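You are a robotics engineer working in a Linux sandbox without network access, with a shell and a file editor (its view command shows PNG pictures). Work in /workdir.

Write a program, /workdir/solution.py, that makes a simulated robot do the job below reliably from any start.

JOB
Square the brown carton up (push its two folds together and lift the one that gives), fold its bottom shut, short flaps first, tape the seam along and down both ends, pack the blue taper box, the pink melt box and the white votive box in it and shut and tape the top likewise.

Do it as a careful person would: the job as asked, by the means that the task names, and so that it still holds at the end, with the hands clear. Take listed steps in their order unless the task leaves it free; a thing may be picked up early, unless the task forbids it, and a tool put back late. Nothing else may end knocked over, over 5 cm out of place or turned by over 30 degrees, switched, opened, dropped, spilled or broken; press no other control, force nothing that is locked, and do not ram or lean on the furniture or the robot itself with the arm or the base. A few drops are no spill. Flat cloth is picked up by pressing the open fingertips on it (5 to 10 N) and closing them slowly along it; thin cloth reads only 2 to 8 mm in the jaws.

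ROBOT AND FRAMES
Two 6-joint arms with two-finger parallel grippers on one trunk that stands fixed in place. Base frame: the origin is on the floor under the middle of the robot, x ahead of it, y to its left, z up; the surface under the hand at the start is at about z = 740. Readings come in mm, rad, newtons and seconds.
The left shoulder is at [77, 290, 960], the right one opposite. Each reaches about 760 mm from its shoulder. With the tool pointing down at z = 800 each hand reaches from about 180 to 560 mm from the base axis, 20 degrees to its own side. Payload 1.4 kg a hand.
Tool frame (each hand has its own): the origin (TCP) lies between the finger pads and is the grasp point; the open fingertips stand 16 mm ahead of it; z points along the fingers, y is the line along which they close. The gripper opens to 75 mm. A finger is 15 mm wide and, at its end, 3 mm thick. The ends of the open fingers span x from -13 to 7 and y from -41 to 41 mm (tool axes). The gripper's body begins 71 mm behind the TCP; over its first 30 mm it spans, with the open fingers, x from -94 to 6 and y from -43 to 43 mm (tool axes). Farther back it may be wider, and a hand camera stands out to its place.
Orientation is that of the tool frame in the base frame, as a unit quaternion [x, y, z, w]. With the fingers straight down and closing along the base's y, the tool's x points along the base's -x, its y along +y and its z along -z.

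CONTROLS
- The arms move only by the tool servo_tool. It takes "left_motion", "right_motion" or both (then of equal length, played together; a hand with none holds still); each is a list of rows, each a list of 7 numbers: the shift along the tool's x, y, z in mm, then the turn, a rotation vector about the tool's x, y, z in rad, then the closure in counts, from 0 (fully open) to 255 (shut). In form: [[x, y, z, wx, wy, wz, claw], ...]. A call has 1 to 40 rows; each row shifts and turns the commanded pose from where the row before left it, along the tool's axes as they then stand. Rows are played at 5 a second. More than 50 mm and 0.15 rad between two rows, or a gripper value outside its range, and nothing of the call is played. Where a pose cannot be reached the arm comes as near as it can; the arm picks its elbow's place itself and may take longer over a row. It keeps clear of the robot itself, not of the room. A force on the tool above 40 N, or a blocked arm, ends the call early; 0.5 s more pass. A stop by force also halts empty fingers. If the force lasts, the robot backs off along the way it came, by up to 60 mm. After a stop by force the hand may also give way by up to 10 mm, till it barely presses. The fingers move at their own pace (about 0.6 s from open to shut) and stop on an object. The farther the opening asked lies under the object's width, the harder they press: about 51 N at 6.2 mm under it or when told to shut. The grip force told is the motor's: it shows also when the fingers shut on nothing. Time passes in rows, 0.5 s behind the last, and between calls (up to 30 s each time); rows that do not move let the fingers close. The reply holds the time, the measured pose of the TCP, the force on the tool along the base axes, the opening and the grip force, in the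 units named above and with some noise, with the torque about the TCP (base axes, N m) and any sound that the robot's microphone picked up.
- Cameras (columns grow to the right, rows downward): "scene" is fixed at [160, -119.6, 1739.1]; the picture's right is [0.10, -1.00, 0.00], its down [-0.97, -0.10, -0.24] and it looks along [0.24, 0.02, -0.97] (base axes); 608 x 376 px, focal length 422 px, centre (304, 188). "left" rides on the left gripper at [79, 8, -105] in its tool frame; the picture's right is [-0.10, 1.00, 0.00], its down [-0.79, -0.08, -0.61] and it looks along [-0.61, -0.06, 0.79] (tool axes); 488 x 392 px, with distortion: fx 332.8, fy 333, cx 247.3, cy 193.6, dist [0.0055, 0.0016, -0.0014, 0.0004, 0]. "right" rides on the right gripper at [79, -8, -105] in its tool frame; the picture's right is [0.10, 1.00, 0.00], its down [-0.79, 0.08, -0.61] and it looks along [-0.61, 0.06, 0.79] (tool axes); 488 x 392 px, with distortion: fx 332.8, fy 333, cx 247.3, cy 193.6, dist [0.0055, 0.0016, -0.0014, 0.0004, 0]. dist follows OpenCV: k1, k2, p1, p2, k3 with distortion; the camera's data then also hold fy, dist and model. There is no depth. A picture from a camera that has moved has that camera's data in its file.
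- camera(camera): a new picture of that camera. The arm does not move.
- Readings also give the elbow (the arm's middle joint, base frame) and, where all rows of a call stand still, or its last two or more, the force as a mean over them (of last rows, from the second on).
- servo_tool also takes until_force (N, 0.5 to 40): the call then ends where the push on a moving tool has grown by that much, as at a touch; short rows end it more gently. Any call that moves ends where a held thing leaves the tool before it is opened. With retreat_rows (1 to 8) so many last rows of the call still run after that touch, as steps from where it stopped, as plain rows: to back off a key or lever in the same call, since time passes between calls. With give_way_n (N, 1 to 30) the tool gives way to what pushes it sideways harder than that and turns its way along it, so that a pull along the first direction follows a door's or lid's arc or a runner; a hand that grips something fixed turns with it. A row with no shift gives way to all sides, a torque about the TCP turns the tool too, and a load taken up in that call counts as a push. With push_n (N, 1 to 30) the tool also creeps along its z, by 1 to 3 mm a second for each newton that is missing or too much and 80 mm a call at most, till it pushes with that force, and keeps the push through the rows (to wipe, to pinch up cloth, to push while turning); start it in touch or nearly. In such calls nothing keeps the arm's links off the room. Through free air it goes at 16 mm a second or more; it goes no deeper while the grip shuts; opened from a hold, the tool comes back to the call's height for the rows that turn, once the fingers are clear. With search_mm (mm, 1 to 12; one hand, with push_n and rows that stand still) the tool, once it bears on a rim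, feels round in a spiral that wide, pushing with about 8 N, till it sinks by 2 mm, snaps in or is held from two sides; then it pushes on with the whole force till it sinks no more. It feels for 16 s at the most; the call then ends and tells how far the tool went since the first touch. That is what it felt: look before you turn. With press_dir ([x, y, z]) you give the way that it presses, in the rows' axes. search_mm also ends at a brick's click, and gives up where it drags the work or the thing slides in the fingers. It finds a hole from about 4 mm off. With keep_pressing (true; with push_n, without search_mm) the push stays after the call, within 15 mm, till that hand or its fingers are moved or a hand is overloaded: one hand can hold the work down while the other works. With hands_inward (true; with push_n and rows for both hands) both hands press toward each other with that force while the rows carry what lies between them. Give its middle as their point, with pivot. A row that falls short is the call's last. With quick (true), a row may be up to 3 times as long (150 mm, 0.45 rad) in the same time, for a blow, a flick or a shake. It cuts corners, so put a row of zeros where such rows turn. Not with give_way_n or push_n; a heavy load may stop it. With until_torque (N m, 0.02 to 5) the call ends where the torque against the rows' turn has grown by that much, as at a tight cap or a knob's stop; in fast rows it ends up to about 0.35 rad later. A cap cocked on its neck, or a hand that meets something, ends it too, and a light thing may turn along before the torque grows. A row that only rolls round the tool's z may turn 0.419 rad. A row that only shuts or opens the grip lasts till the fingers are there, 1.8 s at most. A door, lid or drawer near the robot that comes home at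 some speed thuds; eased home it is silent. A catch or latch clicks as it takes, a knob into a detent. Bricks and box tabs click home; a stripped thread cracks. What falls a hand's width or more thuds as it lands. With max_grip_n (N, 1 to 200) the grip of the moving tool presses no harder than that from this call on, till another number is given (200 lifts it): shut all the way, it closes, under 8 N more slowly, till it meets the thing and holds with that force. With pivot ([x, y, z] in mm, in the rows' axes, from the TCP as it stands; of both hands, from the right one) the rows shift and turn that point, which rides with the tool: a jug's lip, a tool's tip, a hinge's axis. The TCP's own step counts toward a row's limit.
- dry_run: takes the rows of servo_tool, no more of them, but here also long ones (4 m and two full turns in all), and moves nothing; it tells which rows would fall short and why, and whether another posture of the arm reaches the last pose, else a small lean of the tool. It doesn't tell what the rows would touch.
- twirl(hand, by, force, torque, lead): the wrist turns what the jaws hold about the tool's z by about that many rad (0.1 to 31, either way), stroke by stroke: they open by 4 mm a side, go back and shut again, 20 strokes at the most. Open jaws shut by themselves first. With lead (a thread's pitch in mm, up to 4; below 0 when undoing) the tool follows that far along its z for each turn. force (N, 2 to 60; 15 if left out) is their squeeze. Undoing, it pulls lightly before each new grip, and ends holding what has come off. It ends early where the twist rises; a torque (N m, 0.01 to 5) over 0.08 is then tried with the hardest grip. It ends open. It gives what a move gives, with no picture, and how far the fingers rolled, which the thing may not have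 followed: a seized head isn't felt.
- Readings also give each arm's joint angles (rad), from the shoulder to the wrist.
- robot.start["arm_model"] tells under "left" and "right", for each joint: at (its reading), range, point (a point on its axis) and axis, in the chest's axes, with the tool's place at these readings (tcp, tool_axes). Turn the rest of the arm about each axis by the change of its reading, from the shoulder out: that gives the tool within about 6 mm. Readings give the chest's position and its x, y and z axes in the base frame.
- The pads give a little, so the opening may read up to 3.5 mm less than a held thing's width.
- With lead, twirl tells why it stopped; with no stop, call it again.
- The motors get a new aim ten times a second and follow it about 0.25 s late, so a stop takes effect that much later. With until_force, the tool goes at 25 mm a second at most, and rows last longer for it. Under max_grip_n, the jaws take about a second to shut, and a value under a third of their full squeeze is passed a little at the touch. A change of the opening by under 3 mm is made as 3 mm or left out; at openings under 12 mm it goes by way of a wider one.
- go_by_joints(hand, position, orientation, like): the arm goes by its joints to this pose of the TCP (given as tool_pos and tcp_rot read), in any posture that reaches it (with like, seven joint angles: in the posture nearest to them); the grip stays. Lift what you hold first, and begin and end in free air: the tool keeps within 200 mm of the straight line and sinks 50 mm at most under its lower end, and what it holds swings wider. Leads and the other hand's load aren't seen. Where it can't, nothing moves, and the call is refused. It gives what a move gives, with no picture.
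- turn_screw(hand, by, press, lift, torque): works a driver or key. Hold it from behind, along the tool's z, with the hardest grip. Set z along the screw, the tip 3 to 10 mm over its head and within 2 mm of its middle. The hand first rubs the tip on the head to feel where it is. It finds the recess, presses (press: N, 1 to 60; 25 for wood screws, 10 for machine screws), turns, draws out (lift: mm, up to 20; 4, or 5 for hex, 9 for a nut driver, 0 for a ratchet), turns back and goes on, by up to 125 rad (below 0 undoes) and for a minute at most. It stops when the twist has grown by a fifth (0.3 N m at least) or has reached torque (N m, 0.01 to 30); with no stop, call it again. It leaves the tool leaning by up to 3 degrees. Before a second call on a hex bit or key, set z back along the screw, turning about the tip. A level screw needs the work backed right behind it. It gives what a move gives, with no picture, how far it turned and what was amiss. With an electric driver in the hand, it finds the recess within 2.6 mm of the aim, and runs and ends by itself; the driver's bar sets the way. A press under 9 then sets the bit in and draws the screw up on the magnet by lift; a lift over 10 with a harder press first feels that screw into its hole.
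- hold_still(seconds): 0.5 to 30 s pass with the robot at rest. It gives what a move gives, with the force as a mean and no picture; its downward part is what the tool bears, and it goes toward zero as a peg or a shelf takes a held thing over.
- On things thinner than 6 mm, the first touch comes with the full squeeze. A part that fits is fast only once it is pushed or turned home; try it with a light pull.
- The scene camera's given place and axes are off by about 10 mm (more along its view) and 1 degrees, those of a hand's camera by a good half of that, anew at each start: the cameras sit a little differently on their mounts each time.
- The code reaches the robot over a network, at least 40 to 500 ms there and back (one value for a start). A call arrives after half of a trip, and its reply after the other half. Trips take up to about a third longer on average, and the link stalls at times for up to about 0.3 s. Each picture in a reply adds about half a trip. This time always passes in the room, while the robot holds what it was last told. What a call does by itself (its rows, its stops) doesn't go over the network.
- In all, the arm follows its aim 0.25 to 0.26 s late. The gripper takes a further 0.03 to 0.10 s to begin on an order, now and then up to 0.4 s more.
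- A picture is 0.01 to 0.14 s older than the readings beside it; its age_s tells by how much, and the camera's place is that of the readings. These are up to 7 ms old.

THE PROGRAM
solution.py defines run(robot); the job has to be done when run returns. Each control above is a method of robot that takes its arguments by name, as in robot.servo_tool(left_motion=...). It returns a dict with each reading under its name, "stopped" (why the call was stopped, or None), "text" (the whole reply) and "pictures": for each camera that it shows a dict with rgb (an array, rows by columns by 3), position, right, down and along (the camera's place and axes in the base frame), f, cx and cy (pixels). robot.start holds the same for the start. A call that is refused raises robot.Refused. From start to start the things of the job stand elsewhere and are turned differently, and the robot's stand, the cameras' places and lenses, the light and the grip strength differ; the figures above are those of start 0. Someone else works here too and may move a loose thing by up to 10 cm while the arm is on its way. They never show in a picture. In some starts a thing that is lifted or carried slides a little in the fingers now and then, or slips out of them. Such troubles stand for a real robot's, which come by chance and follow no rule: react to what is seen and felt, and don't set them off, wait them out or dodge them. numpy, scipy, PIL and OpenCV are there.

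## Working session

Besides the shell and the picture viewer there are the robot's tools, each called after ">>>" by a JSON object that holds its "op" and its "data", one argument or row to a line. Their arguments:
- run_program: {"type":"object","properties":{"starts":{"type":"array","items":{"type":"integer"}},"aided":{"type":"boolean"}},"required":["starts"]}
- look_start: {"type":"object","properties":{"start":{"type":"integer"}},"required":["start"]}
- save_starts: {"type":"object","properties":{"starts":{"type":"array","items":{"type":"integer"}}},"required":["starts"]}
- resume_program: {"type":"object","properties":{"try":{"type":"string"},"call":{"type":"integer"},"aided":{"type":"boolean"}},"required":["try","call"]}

Start 0 reads:
time_s: 0.0
left_tool_pos: [307.3, 127.0, 951.2]
left_tcp_rot: [0.007, 1.0, -0.011, 0.002]
left_ft_force: [0.4, -1.3, -0.1]
left_moment: [0.02, 0.0, 0.0]
left_gripper_width: 74.9
left_finger_force: 0.1
left_joint angles: [0.529, 0.246, 0.0, 1.663, 1.218, 1.553, 0.515]
left_elbow: [133.0, 257.0, 1216.0]
right_tool_pos: [309.3, -122.3, 950.5]
right_tcp_rot: [-0.008, 1.0, 0.01, 0.002]
right_ft_force: [-0.1, 0.3, -0.4]
right_moment: [0.01, -0.03, -0.01]
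right_gripper_width: 74.9
right_finger_force: 0.0
right_joint angles: [0.539, 0.265, 0.0, 1.641, 1.223, 1.555, 0.524]
right_elbow: [137.1, -254.0, 1215.1]
chest position: [-0.1, 0.0, 960.1]
chest axes: [[1.0, 0.0, 0.0], [0.0, 1.0, 0.0], [0.0, 0.0, 1.0]]
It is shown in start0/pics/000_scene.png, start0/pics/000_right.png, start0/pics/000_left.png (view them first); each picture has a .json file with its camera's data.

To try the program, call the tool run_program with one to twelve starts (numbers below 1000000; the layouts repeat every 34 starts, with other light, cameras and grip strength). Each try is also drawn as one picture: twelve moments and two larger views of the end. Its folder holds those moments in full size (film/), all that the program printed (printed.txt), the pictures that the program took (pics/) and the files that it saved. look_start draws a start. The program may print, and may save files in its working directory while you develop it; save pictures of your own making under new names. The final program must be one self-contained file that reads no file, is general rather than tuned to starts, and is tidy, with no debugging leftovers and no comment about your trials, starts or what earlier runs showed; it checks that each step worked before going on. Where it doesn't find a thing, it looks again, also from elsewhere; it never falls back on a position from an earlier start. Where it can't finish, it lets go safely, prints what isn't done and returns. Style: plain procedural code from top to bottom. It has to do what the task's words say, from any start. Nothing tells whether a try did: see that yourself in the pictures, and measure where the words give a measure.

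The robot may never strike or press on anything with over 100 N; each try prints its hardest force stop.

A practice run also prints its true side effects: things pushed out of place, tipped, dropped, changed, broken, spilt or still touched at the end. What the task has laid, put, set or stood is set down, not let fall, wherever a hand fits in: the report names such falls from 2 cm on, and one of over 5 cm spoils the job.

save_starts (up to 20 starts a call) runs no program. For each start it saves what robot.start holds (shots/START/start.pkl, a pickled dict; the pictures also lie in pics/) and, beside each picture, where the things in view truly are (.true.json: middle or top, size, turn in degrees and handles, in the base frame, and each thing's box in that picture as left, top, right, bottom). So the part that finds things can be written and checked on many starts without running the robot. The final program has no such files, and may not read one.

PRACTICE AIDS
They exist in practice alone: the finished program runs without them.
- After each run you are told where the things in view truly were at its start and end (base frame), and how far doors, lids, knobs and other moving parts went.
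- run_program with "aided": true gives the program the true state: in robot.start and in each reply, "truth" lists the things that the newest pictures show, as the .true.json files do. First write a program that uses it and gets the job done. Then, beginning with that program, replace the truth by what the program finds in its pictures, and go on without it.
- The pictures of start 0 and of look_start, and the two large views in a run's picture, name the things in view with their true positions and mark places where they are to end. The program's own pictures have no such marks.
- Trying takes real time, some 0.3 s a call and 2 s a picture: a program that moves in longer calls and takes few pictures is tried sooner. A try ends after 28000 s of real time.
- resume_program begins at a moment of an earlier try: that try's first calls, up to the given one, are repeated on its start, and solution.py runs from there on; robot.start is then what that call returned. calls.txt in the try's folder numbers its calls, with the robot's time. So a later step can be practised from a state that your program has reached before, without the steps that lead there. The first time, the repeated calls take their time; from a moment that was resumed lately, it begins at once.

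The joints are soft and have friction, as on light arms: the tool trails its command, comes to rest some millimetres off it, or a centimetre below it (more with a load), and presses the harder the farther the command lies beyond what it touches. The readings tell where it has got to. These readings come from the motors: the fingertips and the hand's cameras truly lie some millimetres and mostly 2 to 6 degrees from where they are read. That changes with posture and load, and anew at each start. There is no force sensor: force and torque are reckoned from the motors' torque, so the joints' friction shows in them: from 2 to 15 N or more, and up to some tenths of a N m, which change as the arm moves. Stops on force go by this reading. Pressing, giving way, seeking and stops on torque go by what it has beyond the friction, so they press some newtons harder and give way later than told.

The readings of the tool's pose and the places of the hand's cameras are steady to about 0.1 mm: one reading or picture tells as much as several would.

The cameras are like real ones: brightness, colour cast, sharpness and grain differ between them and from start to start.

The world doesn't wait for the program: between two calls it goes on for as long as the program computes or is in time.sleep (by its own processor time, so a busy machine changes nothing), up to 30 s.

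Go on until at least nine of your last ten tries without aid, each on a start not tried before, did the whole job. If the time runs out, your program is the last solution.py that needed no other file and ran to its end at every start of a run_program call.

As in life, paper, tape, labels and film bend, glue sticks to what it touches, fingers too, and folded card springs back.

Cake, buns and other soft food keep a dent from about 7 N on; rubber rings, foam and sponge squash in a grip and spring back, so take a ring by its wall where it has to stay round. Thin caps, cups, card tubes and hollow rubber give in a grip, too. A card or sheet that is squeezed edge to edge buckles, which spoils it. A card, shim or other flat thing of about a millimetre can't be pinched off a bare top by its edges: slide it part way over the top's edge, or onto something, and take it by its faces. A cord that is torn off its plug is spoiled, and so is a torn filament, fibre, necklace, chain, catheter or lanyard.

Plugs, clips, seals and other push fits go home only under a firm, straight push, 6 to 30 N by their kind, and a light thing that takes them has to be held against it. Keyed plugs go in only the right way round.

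```bash
cd /workdir; ls -laR . | head -50; cat start0/pics/*.json; nproc; free -g; python3 -V
```

```text
.:
total 16
drwxr-xr-x  4 agent agent 4096 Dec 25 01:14 .
drwxr-xr-x 22 root  root  4096 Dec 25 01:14 ..
drwxr-xr-x  2 agent agent 4096 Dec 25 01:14 pics
drwxr-xr-x  3 agent agent 4096 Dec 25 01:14 start0

./pics:
total 8
drwxr-xr-x 2 agent agent 4096 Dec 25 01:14 .
drwxr-xr-x 4 agent agent 4096 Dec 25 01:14 ..

./start0:
total 12
drwxr-xr-x 3 agent agent 4096 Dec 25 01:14 .
drwxr-xr-x 4 agent agent 4096 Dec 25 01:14 ..
drwxr-xr-x 2 agent agent 4096 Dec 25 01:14 pics

./start0/pics:
total 972
drwxr-xr-x 2 agent agent   4096 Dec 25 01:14 .
drwxr-xr-x 3 agent agent   4096 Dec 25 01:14 ..
-rw-r--r-- 1 agent agent    274 Jan  1  1970 000_left.json
-rw-r--r-- 1 agent agent 282755 Jan  1  1970 000_left.png
-rw-r--r-- 1 agent agent    272 Jan  1  1970 000_right.json
-rw-r--r-- 1 agent agent 291294 Jan  1  1970 000_right.png
-rw-r--r-- 1 agent agent    196 Jan  1  1970 000_scene.json
-rw-r--r-- 1 agent agent 390715 Jan  1  1970 000_scene.png
{"position": [228.2, 138.7, 1055.4], "right": [0.111, 0.9936, -0.0231], "down": [0.7827, -0.0731, 0.6181], "along": [0.6125, -0.0867, -0.7858], "f": 332.8, "cx": 247.3, "cy": 193.6, "fy": 333.0, "dist": [0.0055, 0.0016, -0.0014, 0.0004, 0], "model": "radial", "age_s": 0.02}{"position": [229.6, -133.2, 1055.0], "right": [-0.114, 0.9933, 0.0189], "down": [0.7833, 0.0782, 0.6167], "along": [0.6111, 0.085, -0.787], "f": 332.8, "cx": 247.3, "cy": 193.6, "fy": 333.0, "dist": [0.0055, 0.0016, -0.0014, 0.0004, 0], "model": "radial", "age_s": 0.026}{"position": [160.0, -119.6, 1739.1], "right": [0.099, -0.9951, 0.0], "down": [-0.9659, -0.0961, -0.2405], "along": [0.2393, 0.0238, -0.9707], "f": 422.4, "cx": 304.0, "cy": 188.0, "age_s": 0.087}2
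               total        used        free      shared  buff/cache   available
Mem:               3           0           3           0           0           3
Swap:              0           0           0
Python 3.13.15
```

View /workdir/start0/pics/000_scene.png

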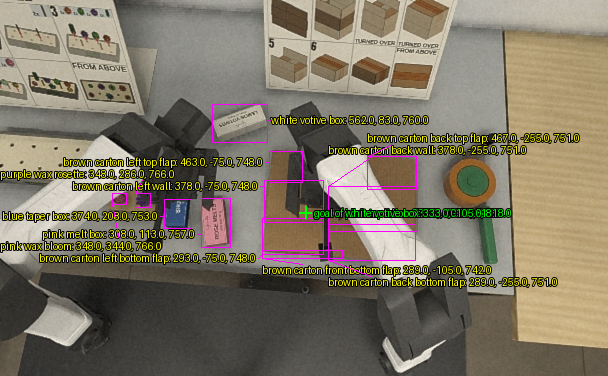

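View /workdir/start0/pics/000_left.png

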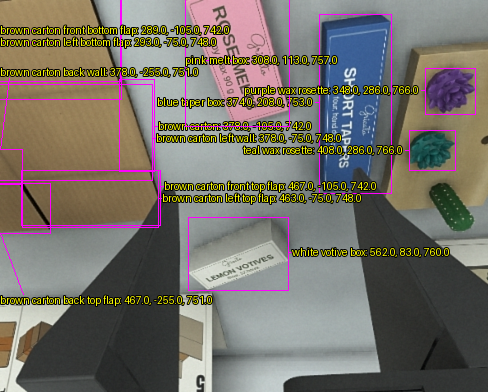

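View /workdir/start0/pics/000_right.png

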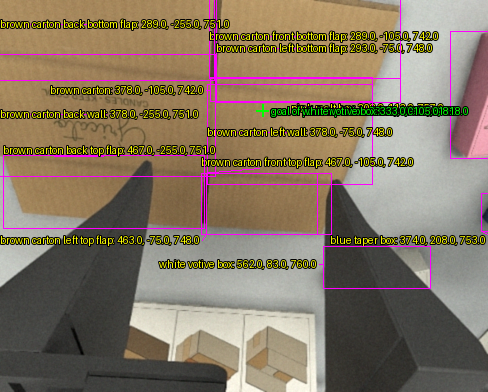

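>>> {"op": "save_starts", "data": {
  "starts": [0,1,2,3,4,5,6,7,8,9,10,11,12,13,14,15,16,17,18,19]
}}

```text
shots/0: start.pkl, pics/000_scene.true.json, pics/000_right.true.json, pics/000_left.true.json
shots/1: start.pkl, pics/000_scene.true.json, pics/000_right.true.json, pics/000_left.true.json
shots/2: start.pkl, pics/000_scene.true.json, pics/000_right.true.json, pics/000_left.true.json
shots/3: start.pkl, pics/000_scene.true.json, pics/000_right.true.json, pics/000_left.true.json
shots/4: start.pkl, pics/000_scene.true.json, pics/000_right.true.json, pics/000_left.true.json
shots/5: start.pkl, pics/000_scene.true.json, pics/000_right.true.json, pics/000_left.true.json
shots/6: start.pkl, pics/000_scene.true.json, pics/000_right.true.json, pics/000_left.true.json
shots/7: start.pkl, pics/000_scene.true.json, pics/000_right.true.json, pics/000_left.true.json
shots/8: start.pkl, pics/000_scene.true.json, pics/000_right.true.json, pics/000_left.true.json
shots/9: start.pkl, pics/000_scene.true.json, pics/000_right.true.json, pics/000_left.true.json
shots/10: start.pkl, pics/000_scene.true.json, pics/000_right.true.json, pics/000_left.true.json
shots/11: start.pkl, pics/000_scene.true.json, pics/000_right.true.json, pics/000_left.true.json
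shots/12: start.pkl, pics/000_scene.true.json, pics/000_right.true.json, pics/000_left.true.json
shots/13: start.pkl, pics/000_scene.true.json, pics/000_right.true.json, pics/000_left.true.json
shots/14: start.pkl, pics/000_scene.true.json, pics/000_right.true.json, pics/000_left.true.json
shots/15: start.pkl, pics/000_scene.true.json, pics/000_right.true.json, pics/000_left.true.json
shots/16: start.pkl, pics/000_scene.true.json, pics/000_right.true.json, pics/000_left.true.json
shots/17: start.pkl, pics/000_scene.true.json, pics/000_right.true.json, pics/000_left.true.json
shots/18: start.pkl, pics/000_scene.true.json, pics/000_right.true.json, pics/000_left.true.json
shots/19: start.pkl, pics/000_scene.true.json, pics/000_right.true.json, pics/000_left.true.json
```

>>> {"op": "look_start", "data": {
  "start": 1
}}

```text
time_s: 0.0
left_tool_pos: [300.3, 394.5, 988.3]
left_tcp_rot: [-0.01, 1.0, -0.005, -0.01]
left_ft_force: [0.5, -0.1, 1.6]
left_moment: [0.03, -0.01, 0.0]
left_gripper_width: 75.0
left_finger_force: 0.1
left_joint angles: [-0.325, 0.127, 0.0, 1.662, 1.377, 1.567, -0.307]
left_elbow: [111.1, 317.0, 1222.0]
right_tool_pos: [307.5, -248.1, 1021.8]
right_tcp_rot: [-0.002, 1.0, 0.009, 0.004]
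right_ft_force: [0.2, 0.6, -0.5]
right_moment: [0.0, -0.02, 0.01]
right_gripper_width: 75.0
right_finger_force: 0.1
right_joint angles: [0.168, 0.093, 0.0, 1.56, 1.477, 1.555, 0.164]
right_elbow: [104.0, -293.1, 1222.9]
chest position: [-0.0, 0.0, 960.1]
chest axes: [[1.0, 0.0, 0.0], [0.0, 1.0, 0.0], [0.0, 0.0, 1.0]]
pictures: runs/002_start1/pics/000_scene.png, runs/002_start1/pics/000_right.png, runs/002_start1/pics/000_left.png
```

```bash
cd /workdir; ls -R shots/0 runs; cat shots/0/pics/000_scene.true.json; python3 -c "
import pickle
d=pickle.load(open('shots/0/start.pkl','rb'))
for k,v in d.items():
    if k!='pictures': print(k, v)
for k,v in d['pictures'].items(): print(k, {a:(b if a!='rgb' else b.shape) for a,b in v.items()})
"
```

```text
runs:
002_start1

runs/002_start1:
pics

runs/002_start1/pics:
000_left.json
000_left.png
000_right.json
000_right.png
000_scene.json
000_scene.png

shots/0:
pics
start.pkl

shots/0/pics:
000_left.json
000_left.png
000_left.true.json
000_right.json
000_right.png
000_right.true.json
000_scene.json
000_scene.png
000_scene.true.json
{"time_s": 0.0, "things": [{"name": "brown carton", "centre": [378.0, -105.0, 742.0], "size": [210.0, 101.0, 4.0], "yaw": -90.0, "tilt": 0, "foot_top_z": [740.0, 743.0]}, {"name": "blue taper box", "centre": [374.0, 208.0, 753.0], "size": [165.0, 48.0, 26.0], "yaw": 2.0, "tilt": 0, "foot_top_z": [740.0, 766.0], "box": [164, 199, 191, 228]}, {"name": "brown carton inside", "top": [333.0, -105.0, 818.0], "size": [198.0, 138.0], "yaw": -90.0}, {"name": "pink melt box", "centre": [308.0, 113.0, 757.0], "size": [105.0, 52.0, 34.0], "yaw": 13.0, "tilt": 0, "foot_top_z": [740.0, 774.0], "box": [201, 198, 230, 247]}, {"name": "white votive box", "centre": [562.0, 83.0, 760.0], "size": [125.0, 44.0, 40.0], "yaw":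 116.0, "tilt": 0, "foot_top_z": [740.0, 780.0], "box": [212, 104, 267, 142]}, {"name": "brown carton left bottom flap", "centre": [293.0, -75.0, 748.0], "handles": [[263.0, -99.0, 749.0]], "moves": "turns", "axis": [0.0, -1.0, 0.03], "pivot": [331.0, -75.0, 748.0], "now": 0.0, "shut_open": [90.0, 0.0], "box": [262, 218, 323, 254]}, {"name": "brown carton front bottom flap", "centre": [289.0, -105.0, 742.0], "handles": [[259.0, -71.0, 742.0]], "moves": "turns", "axis": [0.0, 1.0, 0.0], "pivot": [327.0, -105.0, 742.0], "now": 0.0, "shut_open": [90.0, 0.0], "box": [262, 250, 342, 258]}, {"name": "brown carton left wall", "centre": [378.0, -75.0, 748.0], "moves": "turns", "axis": [-1.0, 0.0, 0.0], "pivot": [378.0, -150.0, 749.0], "now": 2.0, "shut_open": [90.0, 0.0], "box": [264, 180, 323, 222]}, {"name": "brown carton back bottom flap", "centre": [289.0, -255.0, 751.0], "handles": [[259.0, -289.0, 751.0]], "moves": "turns", "axis": [0.0, -1.0, 0.0], "pivot": [327.0, -255.0, 751.0], "now": 0.0, "shut_open": [90.0, 0.0], "box": [328, 224, 415, 260]}, {"name": "purple wax rosette", "centre": [348.0, 286.0, 766.0], "size": [38.0, 38.0, 39.0], "yaw": 132.0, "tilt": 0, "foot_top_z": [747.0, 786.0], "box": [135, 193, 150, 207]}, {"name": "brown carton back wall", "centre": [378.0, -255.0, 751.0], "moves": "turns", "axis": [-1.0, 0.0, 0.0], "pivot": [378.0, -360.0, 749.0], "now": 178.0, "shut_open": [90.0, 0.0], "box": [328, 186, 417, 231]}, {"name": "brown carton left top flap", "centre": [463.0, -75.0, 748.0], "handles": [[493.0, -75.0, 748.0]], "moves": "turns", "axis": [0.0, 1.0, -0.03], "pivot": [425.0, -75.0, 748.0], "now": 0.0, "shut_open": [90.0, 0.0], "box": [269, 151, 302, 182]}, {"name": "teal wax rosette", "centre": [408.0, 286.0, 766.0], "size": [40.0, 40.0, 39.0], "yaw":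 -154.0, "tilt": 0, "foot_top_z": [747.0, 786.0]}, {"name": "brown carton front top flap", "centre": [467.0, -105.0, 742.0], "handles": [[497.0, -105.0, 742.0]], "moves": "turns", "axis": [0.0, -1.0, 0.0], "pivot": [429.0, -105.0, 742.0], "now": 0.0, "shut_open": [90.0, 0.0]}, {"name": "brown carton back top flap", "centre": [467.0, -255.0, 751.0], "handles": [[497.0, -255.0, 751.0]], "moves": "turns", "axis": [0.0, 1.0, 0.0], "pivot": [429.0, -255.0, 751.0], "now": 0.0, "shut_open": [90.0, 0.0], "box": [367, 156, 416, 189]}, {"name": "pink wax bloom", "centre": [348.0, 344.0, 766.0], "size": [34.0, 34.0, 39.0], "yaw": 95.0, "tilt": 0, "foot_top_z": [747.0, 786.0], "box": [112, 193, 126, 204]}]}stopped None
text time_s: 0.0
left_tool_pos: [307.3, 127.0, 951.2]
left_tcp_rot: [0.007, 1.0, -0.011, 0.002]
left_ft_force: [0.4, -1.3, -0.1]
left_moment: [0.02, 0.0, 0.0]
left_gripper_width: 74.9
left_finger_force: 0.1
left_joint angles: [0.529, 0.246, 0.0, 1.663, 1.218, 1.553, 0.515]
left_elbow: [133.0, 257.0, 1216.0]
right_tool_pos: [309.3, -122.3, 950.5]
right_tcp_rot: [-0.008, 1.0, 0.01, 0.002]
right_ft_force: [-0.1, 0.3, -0.4]
right_moment: [0.01, -0.03, -0.01]
right_gripper_width: 74.9
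right_finger_force: 0.0
right_joint angles: [0.539, 0.265, 0.0, 1.641, 1.223, 1.555, 0.524]
right_elbow: [137.1, -254.0, 1215.1]
chest position: [-0.1, 0.0, 960.1]
chest axes: [[1.0, 0.0, 0.0], [0.0, 1.0, 0.0], [0.0, 0.0, 1.0]]
time_s 0.0
left_tool_pos [307.3, 127.0, 951.2]
left_tcp_rot [0.007, 1.0, -0.011, 0.002]
left_ft_force [0.4, -1.3, -0.1]
left_moment [0.02, 0.0, 0.0]
left_gripper_width 74.9
left_finger_force 0.1
left_joint angles [0.529, 0.246, 0.0, 1.663, 1.218, 1.553, 0.515]
left_elbow [133.0, 257.0, 1216.0]
right_tool_pos [309.3, -122.3, 950.5]
right_tcp_rot [-0.008, 1.0, 0.01, 0.002]
right_ft_force [-0.1, 0.3, -0.4]
right_moment [0.01, -0.03, -0.01]
right_gripper_width 74.9
right_finger_force 0.0
right_joint angles [0.539, 0.265, 0.0, 1.641, 1.223, 1.555, 0.524]
right_elbow [137.1, -254.0, 1215.1]
chest position [-0.1, 0.0, 960.1]
chest axes [[1.0, 0.0, 0.0], [0.0, 1.0, 0.0], [0.0, 0.0, 1.0]]
arm_model {'left': {'at': [0.52918, 0.24557, 0.0, 1.66278, 1.21841, 1.55299, 0.51487], 'range': [[-2.58309, 3.01942], [-1.53589, 2.05949], [0.0, 0.0], [0.03491, 3.05433], [-1.53589, 1.53589], [0.03491, 3.10669], [-2.05949, 2.05949]], 'point': [[60.0, 300.0, -40.9], [77.3, 289.9, 0.0], [77.3, 289.9, 0.0], [132.7, 257.5, 256.1], [349.4, 130.7, 231.5], [384.4, 110.3, 158.1], [350.5, 129.4, 122.3]], 'axis': [[0.0, 0.0, -1.0], [0.5048, 0.8632, 0.0], [0.0, 0.0, 0.0], [0.5048, 0.8632, 0.0], [0.5048, 0.8632, 0.0], [0.8631, -0.5048, 0.0148], [-0.0038, 0.0228, 0.9997]], 'slides': [False, False, False, False, False, False, False], 'tcp': [307.0, 127.0, -8.9], 'tool_axes': [[-0.9999, 0.0144, -0.0041], [0.0145, 0.9996, -0.0228], [0.0038, -0.0228, -0.9997]]}, 'right': {'at': [0.53913, 0.26529, 0.0, 1.64043, 1.22365, 1.55491, 0.52342], 'range': [[-2.58309, 3.01942], [-1.53589, 2.05949],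 [0.0, 0.0], [0.03491, 3.05433], [-1.53589, 1.53589], [0.03491, 3.10669], [-2.05949, 2.05949]], 'point': [[60.0, -300.0, -40.9], [77.2, -289.7, 0.0], [77.2, -289.7, 0.0], [136.5, -254.2, 254.8], [352.0, -125.3, 230.9], [386.7, -104.5, 157.4], [352.9, -124.1, 121.6]], 'axis': [[0.0, 0.0, 1.0], [-0.5134, 0.8581, 0.0], [0.0, 0.0, 0.0], [-0.5134, 0.8581, 0.0], [-0.5134, 0.8581, 0.0], [-0.8581, -0.5134, -0.0122], [0.0023, 0.0199, -0.9998]], 'slides': [False, False, False, False, False, False, False], 'tcp': [309.2, -122.2, -9.5], 'tool_axes': [[-0.9999, -0.0158, -0.0026], [-0.0158, 0.9997, 0.0199], [0.0023, 0.0199, -0.9998]]}}
scene {'position': array([ 160. , -119.6, 1739.1]), 'right': array([ 0.099 , -0.9951,  0.    ]), 'down': array([-0.9659, -0.0961, -0.2405]), 'along': array([ 0.2393,  0.0238, -0.9707]), 'f': 422.4, 'cx': 304.0, 'cy': 188.0, 'age_s': 0.087, 'rgb': (376, 608, 3)}
right {'position': array([ 229.6, -133.2, 1055. ]), 'right': array([-0.114 ,  0.9933,  0.0189]), 'down': array([0.7833, 0.0782, 0.6167]), 'along': array([ 0.6111,  0.085 , -0.787 ]), 'f': 332.8, 'cx': 247.3, 'cy': 193.6, 'fy': 333.0, 'dist': array([ 0.0055,  0.0016, -0.0014,  0.0004,  0.    ]), 'model': 'radial', 'age_s': 0.026, 'rgb': (392, 488, 3)}
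left {'position': array([ 228.2,  138.7, 1055.4]), 'right': array([ 0.111 ,  0.9936, -0.0231]), 'down': array([ 0.7827, -0.0731,  0.6181]), 'along': array([ 0.6125, -0.0867, -0.7858]), 'f': 332.8, 'cx': 247.3, 'cy': 193.6, 'fy': 333.0, 'dist': array([ 0.0055,  0.0016, -0.0014,  0.0004,  0.    ]), 'model': 'radial', 'age_s': 0.02, 'rgb': (392, 488, 3)}
```

View /workdir/runs/002_start1/pics/000_scene.png

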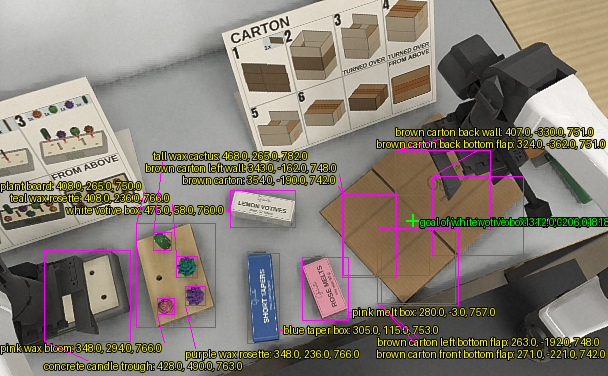

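```bash
cd /workdir; mkdir -p view; cat > mont.py <<'EOF'
import sys
from PIL import Image, ImageDraw
def mont(files, out, cols=2, scale=1.0, labels=None):
    ims=[Image.open(f).convert('RGB') if isinstance(f,str) else f for f in files]
    w=max(i.width for i in ims); h=max(i.height for i in ims)
    w=int(w*scale); h=int(h*scale)
    rows=(len(ims)+cols-1)//cols
    M=Image.new('RGB',(w*cols,h*rows))
    for k,i in enumerate(ims):
        j=i.resize((int(i.width*scale),int(i.height*scale)),Image.LANCZOS)
        d=ImageDraw.Draw(j); 
        lab=labels[k] if labels else (files[k][-40:] if isinstance(files[k],str) else str(k))
        d.rectangle([0,0,7*len(lab),12],fill=(0,0,0)); d.text((2,0),lab,fill=(255,255,0))
        M.paste(j,((k%cols)*w,(k//cols)*h))
    M.save(out)
if __name__=='__main__':
    mont(sys.argv[4:], sys.argv[1], int(sys.argv[2]), float(sys.argv[3]))
EOF
python3 mont.py view/m1.png 3 1.0 shots/{0,1,2,3,4,5,6,7,8,9,10,11}/pics/000_scene.png
python3 -c "
from PIL import Image
im=Image.open('shots/1/pics/000_scene.png').crop((210,0,450,160)).resize((1440,960),Image.LANCZOS); im.save('view/card.png')"
```

```text
(no output)
```

View /workdir/view/m1.png

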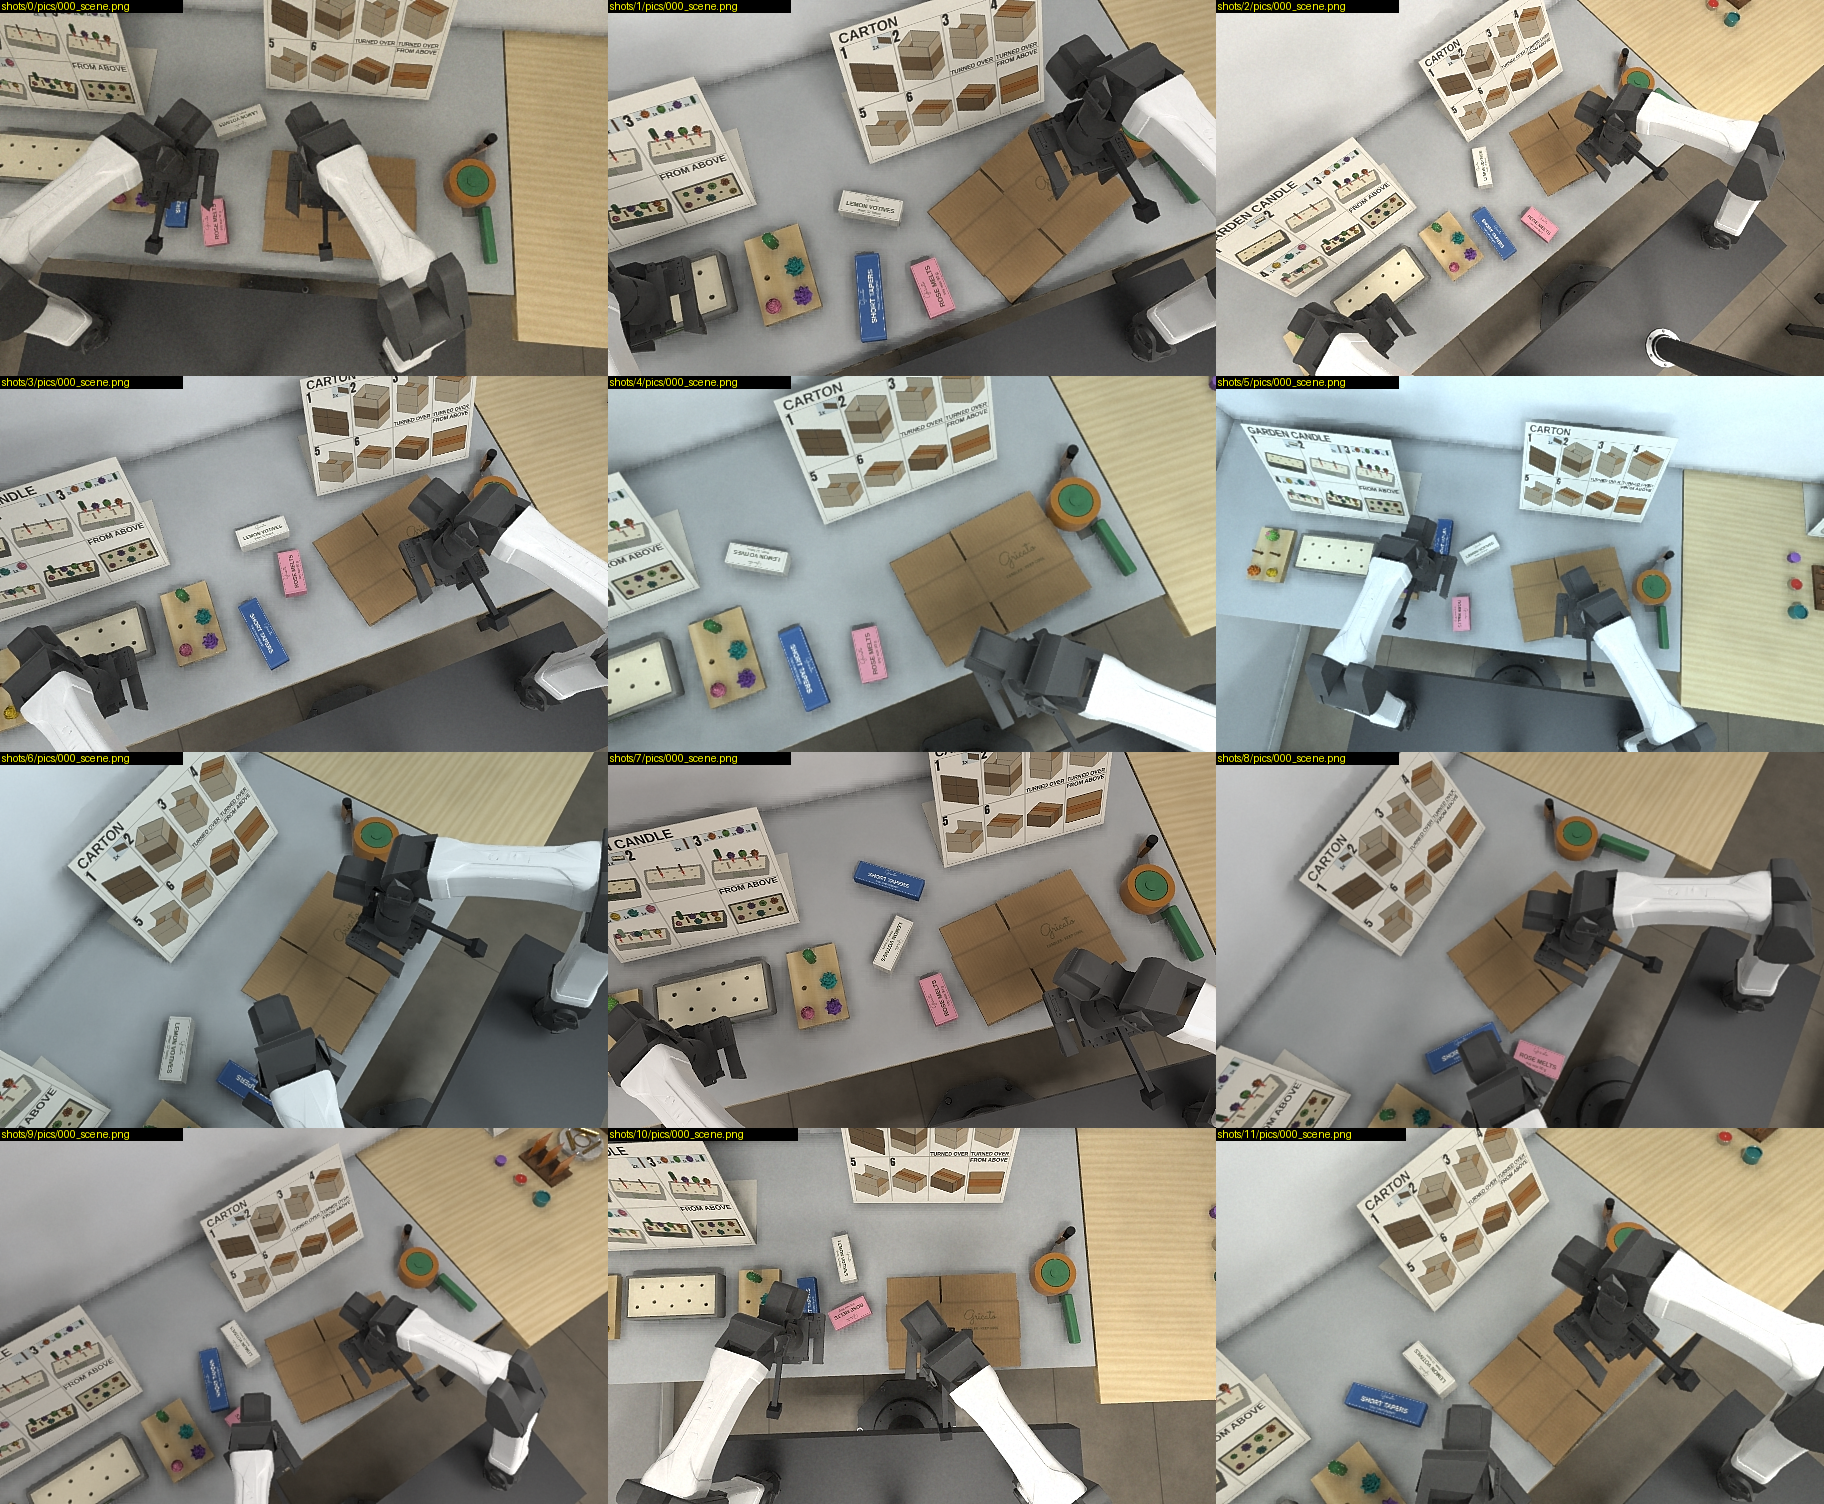

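View /workdir/view/card.png

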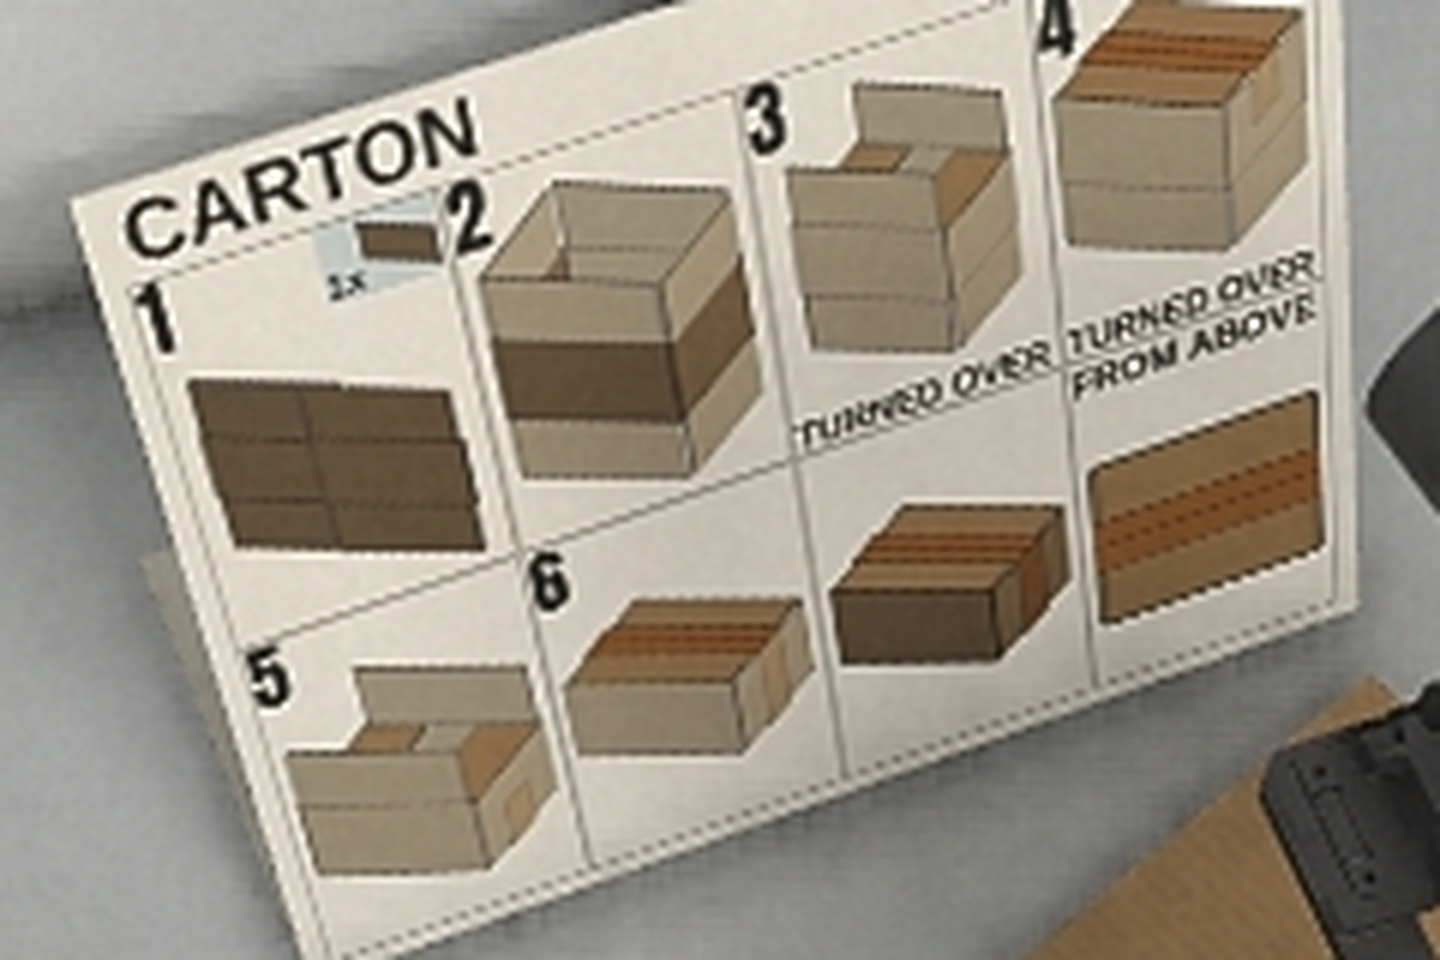

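>>> {"op": "save_starts", "data": {
  "starts": [20,21,22,23,24,25,26,27,28,29,30,31,32,33]
}}

```text
shots/20: start.pkl, pics/000_scene.true.json, pics/000_right.true.json, pics/000_left.true.json
shots/21: start.pkl, pics/000_scene.true.json, pics/000_right.true.json, pics/000_left.true.json
shots/22: start.pkl, pics/000_scene.true.json, pics/000_right.true.json, pics/000_left.true.json
shots/23: start.pkl, pics/000_scene.true.json, pics/000_right.true.json, pics/000_left.true.json
shots/24: start.pkl, pics/000_scene.true.json, pics/000_right.true.json, pics/000_left.true.json
shots/25: start.pkl, pics/000_scene.true.json, pics/000_right.true.json, pics/000_left.true.json
shots/26: start.pkl, pics/000_scene.true.json, pics/000_right.true.json, pics/000_left.true.json
shots/27: start.pkl, pics/000_scene.true.json, pics/000_right.true.json, pics/000_left.true.json
shots/28: start.pkl, pics/000_scene.true.json, pics/000_right.true.json, pics/000_left.true.json
shots/29: start.pkl, pics/000_scene.true.json, pics/000_right.true.json, pics/000_left.true.json
shots/30: start.pkl, pics/000_scene.true.json, pics/000_right.true.json, pics/000_left.true.json
shots/31: start.pkl, pics/000_scene.true.json, pics/000_right.true.json, pics/000_left.true.json
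shots/32: start.pkl, pics/000_scene.true.json, pics/000_right.true.json, pics/000_left.true.json
shots/33: start.pkl, pics/000_scene.true.json, pics/000_right.true.json, pics/000_left.true.json
```

```bash
cd /workdir; python3 -c "
import json,glob,pickle
names={}
for s in range(20):
    th={}
    for c in ['scene','left','right']:
        for t in json.load(open(f'shots/{s}/pics/000_{c}.true.json'))['things']:
            th[t['name']]=t
    for n in th: names[n]=names.get(n,0)+1
    def f(n):
        t=th.get(n)
        if not t: return '-'
        return '%4d %4d %3d y%4d'%(*t['centre'],t['yaw'])
    print(s, f('brown carton'),'|',f('blue taper box'),'|',f('pink melt box'),'|',f('white votive box'),'|',[ (n,th[n].get('centre'),th[n].get('yaw')) for n in th if 'tape ' in n or 'gun' in n or 'disp' in n])
print(names)
"
```

```text
0  378 -105 742 y -90 |  374  208 753 y   2 |  308  113 757 y  13 |  562   83 760 y 116 | []
1  354 -190 742 y -69 |  305  115 753 y -13 |  280   -3 757 y   1 |  475   58 760 y-121 | []
2 - |  456  144 753 y 178 |  389   23 757 y-169 |  641   47 760 y -28 | []
3  453 -145 742 y -78 |  377  168 753 y-171 |  490   57 757 y  -9 |  612   90 760 y -90 | []
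4  513  -79 742 y -83 |  479  277 753 y-178 |  455  144 757 y  -8 |  728  294 760 y  58 | []
5  428  -58 742 y -73 |  564  310 753 y   2 |  342  209 757 y-169 |  554  181 760 y -54 | []
6  478 -155 742 y -90 |  448  100 753 y   2 |  423   15 757 y  -4 |  631  120 760 y 120 | []
7  474  -61 742 y -79 |  721  151 753 y-122 |  411  109 757 y   7 |  558  176 760 y 142 | []
8 - |  512   73 753 y-124 |  355   11 757 y-169 |  368  119 760 y  39 | []
9 - |  640  112 753 y -19 |  482  111 757 y   6 |  683    4 760 y   2 | []
10  435  -85 742 y -91 |  485  228 753 y   5 |  465  116 757 y 114 |  613  126 760 y-169 | []
11  429 -194 742 y -86 |  622   74 753 y-148 |  464  -10 757 y 149 |  620  -39 760 y   1 | []
12  488 -231 742 y -99 |  521   78 753 y -33 |  436  -44 757 y  10 |  702  -30 760 y  24 | []
13  528 -105 742 y -90 |  458  185 753 y 155 |  473   65 757 y  -4 |  700  106 760 y 105 | []
14 - |  469  122 753 y  18 |  393   29 757 y 176 |  672  132 760 y  61 | []
15  422 -120 742 y-102 |  394  181 753 y   0 |  386   63 757 y-177 |  553   79 760 y   2 | []
16  498 -128 742 y -99 |  429  183 753 y   2 |  395  108 757 y  -7 |  601   84 760 y 150 | []
17  428 -105 742 y -90 |  500  104 753 y-110 |  359  116 757 y-158 |  614  112 760 y 106 | []
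18  428  -55 742 y -90 |  398  200 753 y   2 |  396  118 757 y   5 |  628  174 760 y-110 | []
19 - |  348  100 753 y   2 |  323   15 757 y  -4 |  546   51 760 y  79 | []
{'brown carton': 15, 'blue taper box': 20, 'brown carton inside': 20, 'pink melt box': 20, 'white votive box': 20, 'brown carton left bottom flap': 20, 'brown carton front bottom flap': 20, 'brown carton left wall': 20, 'brown carton back bottom flap': 20, 'purple wax rosette': 19, 'brown carton back wall': 18, 'brown carton left top flap': 13, 'teal wax rosette': 17, 'brown carton front top flap': 11, 'brown carton back top flap': 9, 'pink wax bloom': 20, 'concrete candle trough': 11, 'plant board': 12, 'tall wax cactus': 6, 'yellow wax bloom': 6, 'wooden tube wick': 2, 'brown carton right bottom flap': 1}
```

```bash
cd /workdir; python3 -c "
import json,glob,pickle
import numpy as np
for s in range(34):
    th={}
    for c in ['scene','left','right']:
        for t in json.load(open(f'shots/{s}/pics/000_{c}.true.json'))['things']:
            th[t['name']]=t
    def f(n):
        t=th.get(n)
        if not t: return '-'
        return '%4d %4d y%4d'%(*t['centre'][:2],t['yaw'])
    t=th['brown carton inside']
    d=pickle.load(open(f'shots/{s}/start.pkl','rb'))
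    c=d['pictures']['scene']
    print(s, t['top'],t['size'],t['yaw'],'|',f('blue taper box'),'|',f('pink melt box'),'|',f('white votive box'),'|',th.get('purple wax rosette',{}).get('centre'),'|',c['position'],c['f'], d['chest position'], th.get('brown carton',{}).get('size'))
"
python3 mont.py view/m2.png 4 0.8 shots/{12,13,14,15,16,17,18,19,20,21,22,23,24,25,26,27,28,29,30,31,32,33}/pics/000_scene.png
```

```text
0 [333.0, -105.0, 818.0] [198.0, 138.0] -90.0 |  374  208 y   2 |  308  113 y  13 |  562   83 y 116 | [348.0, 286.0, 766.0] | [ 160.  -119.6 1739.1] 422.4 [-0.1, 0.0, 960.1] [210.0, 101.0, 4.0]
1 [312.0, -206.0, 818.0] [198.0, 138.0] -69.0 |  305  115 y -13 |  280   -3 y   1 |  475   58 y-121 | [348.0, 236.0, 766.0] | [ 115.3   91.8 1786.3] 516.5 [-0.0, 0.0, 960.1] [210.0, 101.0, 4.0]
2 [507.0, -171.0, 818.0] [198.0, 138.0] -100.0 |  456  144 y 178 |  389   23 y-169 |  641   47 y -28 | [448.0, 236.0, 766.0] | [ 267.6  182.4 1794.6] 347.2 [-0.1, -0.0, 960.0] None
3 [409.0, -155.0, 818.0] [198.0, 138.0] -78.0 |  377  168 y-171 |  490   57 y  -9 |  612   90 y -90 | [398.0, 286.0, 766.0] | [ 150.8  137.5 1815. ] 459.3 [-0.2, -0.1, 960.0] [210.0, 101.0, 4.0]
4 [468.0, -84.0, 818.0] [198.0, 138.0] -83.0 |  479  277 y-178 |  455  144 y  -8 |  728  294 y  58 | [498.0, 386.0, 766.0] | [ 315.9  115.  1825.3] 516.5 [0.0, 0.2, 960.0] [210.0, 101.0, 4.0]
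5 [386.0, -71.0, 818.0] [198.0, 138.0] -73.0 |  564  310 y   2 |  342  209 y-169 |  554  181 y -54 | [398.0, 386.0, 766.0] | [ 299.9   18.9 1773.6] 320.1 [-0.0, 0.3, 960.0] [210.0, 101.0, 4.0]
6 [433.0, -155.0, 818.0] [198.0, 138.0] -90.0 |  448  100 y   2 |  423   15 y  -4 |  631  120 y 120 | [448.0, 236.0, 766.0] | [ 298.6  153.3 1706.7] 480.5 [-0.1, -0.2, 959.8] [210.0, 101.0, 4.0]
7 [431.0, -69.0, 818.0] [198.0, 138.0] -79.0 |  721  151 y-122 |  411  109 y   7 |  558  176 y 142 | [448.0, 336.0, 766.0] | [ 220.2  199.3 1834.7] 490.0 [0.1, 0.1, 960.2] [210.0, 101.0, 4.0]
8 [478.0, -133.0, 818.0] [198.0, 138.0] -110.0 |  512   73 y-124 |  355   11 y-169 |  368  119 y  39 | [448.0, 236.0, 766.0] | [ 344.7   93.2 1709.7] 420.6 [-0.1, -0.1, 960.1] None
9 [481.0, -128.0, 818.0] [198.0, 138.0] -100.0 |  640  112 y -19 |  482  111 y   6 |  683    4 y   2 | [498.0, 236.0, 766.0] | [ 182.7  137.9 2046.8] 516.5 [0.0, 0.3, 959.9] None
10 [390.0, -85.0, 818.0] [198.0, 138.0] -91.0 |  485  228 y   5 |  465  116 y 114 |  613  126 y-169 | [448.0, 336.0, 766.0] | [ 367.5  -63.9 1742.4] 358.7 [0.1, -0.1, 960.1] [210.0, 101.0, 4.0]
11 [384.0, -197.0, 818.0] [198.0, 138.0] -86.0 |  622   74 y-148 |  464  -10 y 149 |  620  -39 y   1 | [448.0, 186.0, 766.0] | [ 215.1   55.4 1755.7] 494.3 [0.0, -0.1, 959.8] [210.0, 101.0, 4.0]
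12 [444.0, -224.0, 818.0] [198.0, 138.0] -99.0 |  521   78 y -33 |  436  -44 y  10 |  702  -30 y  24 | [498.0, 186.0, 766.0] | [ 237.   206.3 1832.7] 294.2 [-0.1, 0.0, 960.0] [210.0, 101.0, 4.0]
13 [483.0, -105.0, 818.0] [198.0, 138.0] -90.0 |  458  185 y 155 |  473   65 y  -4 |  700  106 y 105 | [498.0, 286.0, 766.0] | [ 306.6  -19.1 1836.1] 471.7 [0.1, -0.1, 960.0] [210.0, 101.0, 4.0]
14 [481.0, -162.0, 818.0] [198.0, 138.0] -102.0 |  469  122 y  18 |  393   29 y 176 |  672  132 y  61 | [448.0, 236.0, 766.0] | [ 224.   138.3 1815.4] 413.7 [0.3, 0.1, 960.0] None
15 [378.0, -110.0, 818.0] [198.0, 138.0] -102.0 |  394  181 y   0 |  386   63 y-177 |  553   79 y   2 | [348.0, 286.0, 766.0] | [  85.    54.1 2144.2] 516.5 [-0.1, -0.0, 959.9] [210.0, 101.0, 4.0]
16 [454.0, -121.0, 818.0] [198.0, 138.0] -99.0 |  429  183 y   2 |  395  108 y  -7 |  601   84 y 150 | [448.0, 286.0, 766.0] | [ 394.6   28.1 1697.5] 423.8 [0.1, 0.1, 960.1] [210.0, 101.0, 4.0]
17 [383.0, -105.0, 818.0] [198.0, 138.0] -90.0 |  500  104 y-110 |  359  116 y-158 |  614  112 y 106 | [398.0, 286.0, 766.0] | [ 228.7  257.4 1795.8] 507.2 [0.0, 0.0, 960.0] [210.0, 101.0, 4.0]
18 [383.0, -55.0, 818.0] [198.0, 138.0] -90.0 |  398  200 y   2 |  396  118 y   5 |  628  174 y-110 | [398.0, 336.0, 766.0] | [ 336.4 -279.  1713.4] 471.0 [-0.0, -0.2, 959.9] [210.0, 101.0, 4.0]
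19 [344.0, -137.0, 818.0] [198.0, 138.0] -90.0 |  348  100 y   2 |  323   15 y  -4 |  546   51 y  79 | None | [  44.5  111.3 1816.4] 516.5 [-0.2, 0.1, 960.2] None
20 [451.0, -185.0, 818.0] [198.0, 138.0] -63.0 |  461  105 y  11 |  436   -2 y 177 |  672  -43 y -72 | [498.0, 236.0, 766.0] | [ 242.4  184.9 1807.5] 287.4 [-0.0, -0.0, 959.9] [210.0, 101.0, 4.0]
21 [419.0, -123.0, 818.0] [198.0, 138.0] -119.0 |  479  169 y  -7 |  335   70 y -18 |  563   58 y 142 | [398.0, 286.0, 766.0] | [ 305.1  122.9 1702.1] 417.5 [-0.0, 0.0, 959.9] [210.0, 101.0, 4.0]
22 [417.0, -17.0, 818.0] [198.0, 138.0] -94.0 |  574  238 y   0 |  508  168 y   2 |  434  309 y   8 | [498.0, 386.0, 766.0] | [ 284.9  703.2 1313.1] 485.1 [0.1, 0.2, 960.2] [210.0, 101.0, 4.0]
23 [402.0, -188.0, 818.0] [198.0, 138.0] -12.0 |  391  189 y -96 |  538  227 y  14 |  541   98 y -38 | None | [ 254.    89.1 1754.5] 445.3 [0.1, 0.1, 960.0] [210.0, 101.0, 4.0]
24 [333.0, -105.0, 818.0] [198.0, 138.0] -90.0 |  348  150 y   2 |  323   65 y  -4 |  602   99 y  79 | [348.0, 286.0, 766.0] | [ 205.3   24.6 1725. ] 403.9 [-0.1, 0.0, 959.8] [210.0, 101.0, 4.0]
25 [466.0, -63.0, 818.0] [198.0, 138.0] -87.0 |  471  296 y -12 |  403  177 y  87 |  659  198 y -13 | [498.0, 386.0, 766.0] | [ 209.8 -690.3 1402.3] 505.1 [-0.0, 0.1, 960.2] [210.0, 101.0, 4.0]
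26 [384.0, -209.0, 818.0] [198.0, 138.0] 11.0 |  380  178 y -10 |  374   54 y-157 |  514   77 y-174 | [398.0, 286.0, 766.0] | [ 226.6  430.5 2098.1] 516.5 [-0.1, -0.0, 959.8] [210.0, 101.0, 4.0]
27 [374.0, -136.0, 818.0] [198.0, 138.0] -98.0 |  575  157 y -87 |  394  100 y 163 |  275  197 y  97 | [348.0, 286.0, 766.0] | [ -13.3 -897.5 1658.1] 516.5 [0.1, 0.0, 959.9] [210.0, 101.0, 4.0]
28 [363.0, -63.0, 818.0] [198.0, 138.0] -90.0 |  382  196 y  -5 |  396  113 y  -6 |  555  207 y 157 | [398.0, 336.0, 766.0] | [ 147.   158.7 1678.1] 435.8 [0.0, 0.1, 959.9] [210.0, 101.0, 4.0]
29 [487.0, -133.0, 818.0] [198.0, 138.0] -100.0 |  470  129 y -20 |  549   22 y   8 |  740  101 y  15 | [498.0, 236.0, 766.0] | [ 212.9   10.5 1858. ] 482.6 [0.1, -0.0, 960.2] None
30 [342.0, -156.0, 818.0] [198.0, 138.0] -92.0 |  449  135 y -15 |  346   11 y-172 |  541   23 y 160 | [398.0, 236.0, 766.0] | [ 164.    14.7 1877.5] 479.4 [0.1, 0.0, 960.0] None
31 [293.0, -26.0, 818.0] [198.0, 138.0] -83.0 |  388  248 y  -7 |  490  130 y  -2 |  623  120 y 107 | [398.0, 336.0, 766.0] | [  50.6   92.8 1741.5] 408.2 [0.1, -0.1, 959.9] [210.0, 101.0, 4.0]
32 [512.0, -174.0, 818.0] [198.0, 138.0] -104.0 |  458  126 y -12 |  662  111 y -25 |  484    9 y -19 | [448.0, 236.0, 766.0] | [ 266.7  107.3 1813.7] 516.5 [-0.1, -0.1, 960.1] None
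33 [440.0, -196.0, 818.0] [198.0, 138.0] -89.0 |  374   78 y-159 |  342  -35 y  18 |  543    4 y 152 | [398.0, 186.0, 766.0] | [ 173.7  169.9 1765.7] 360.1 [-0.1, 0.0, 959.9] None
```

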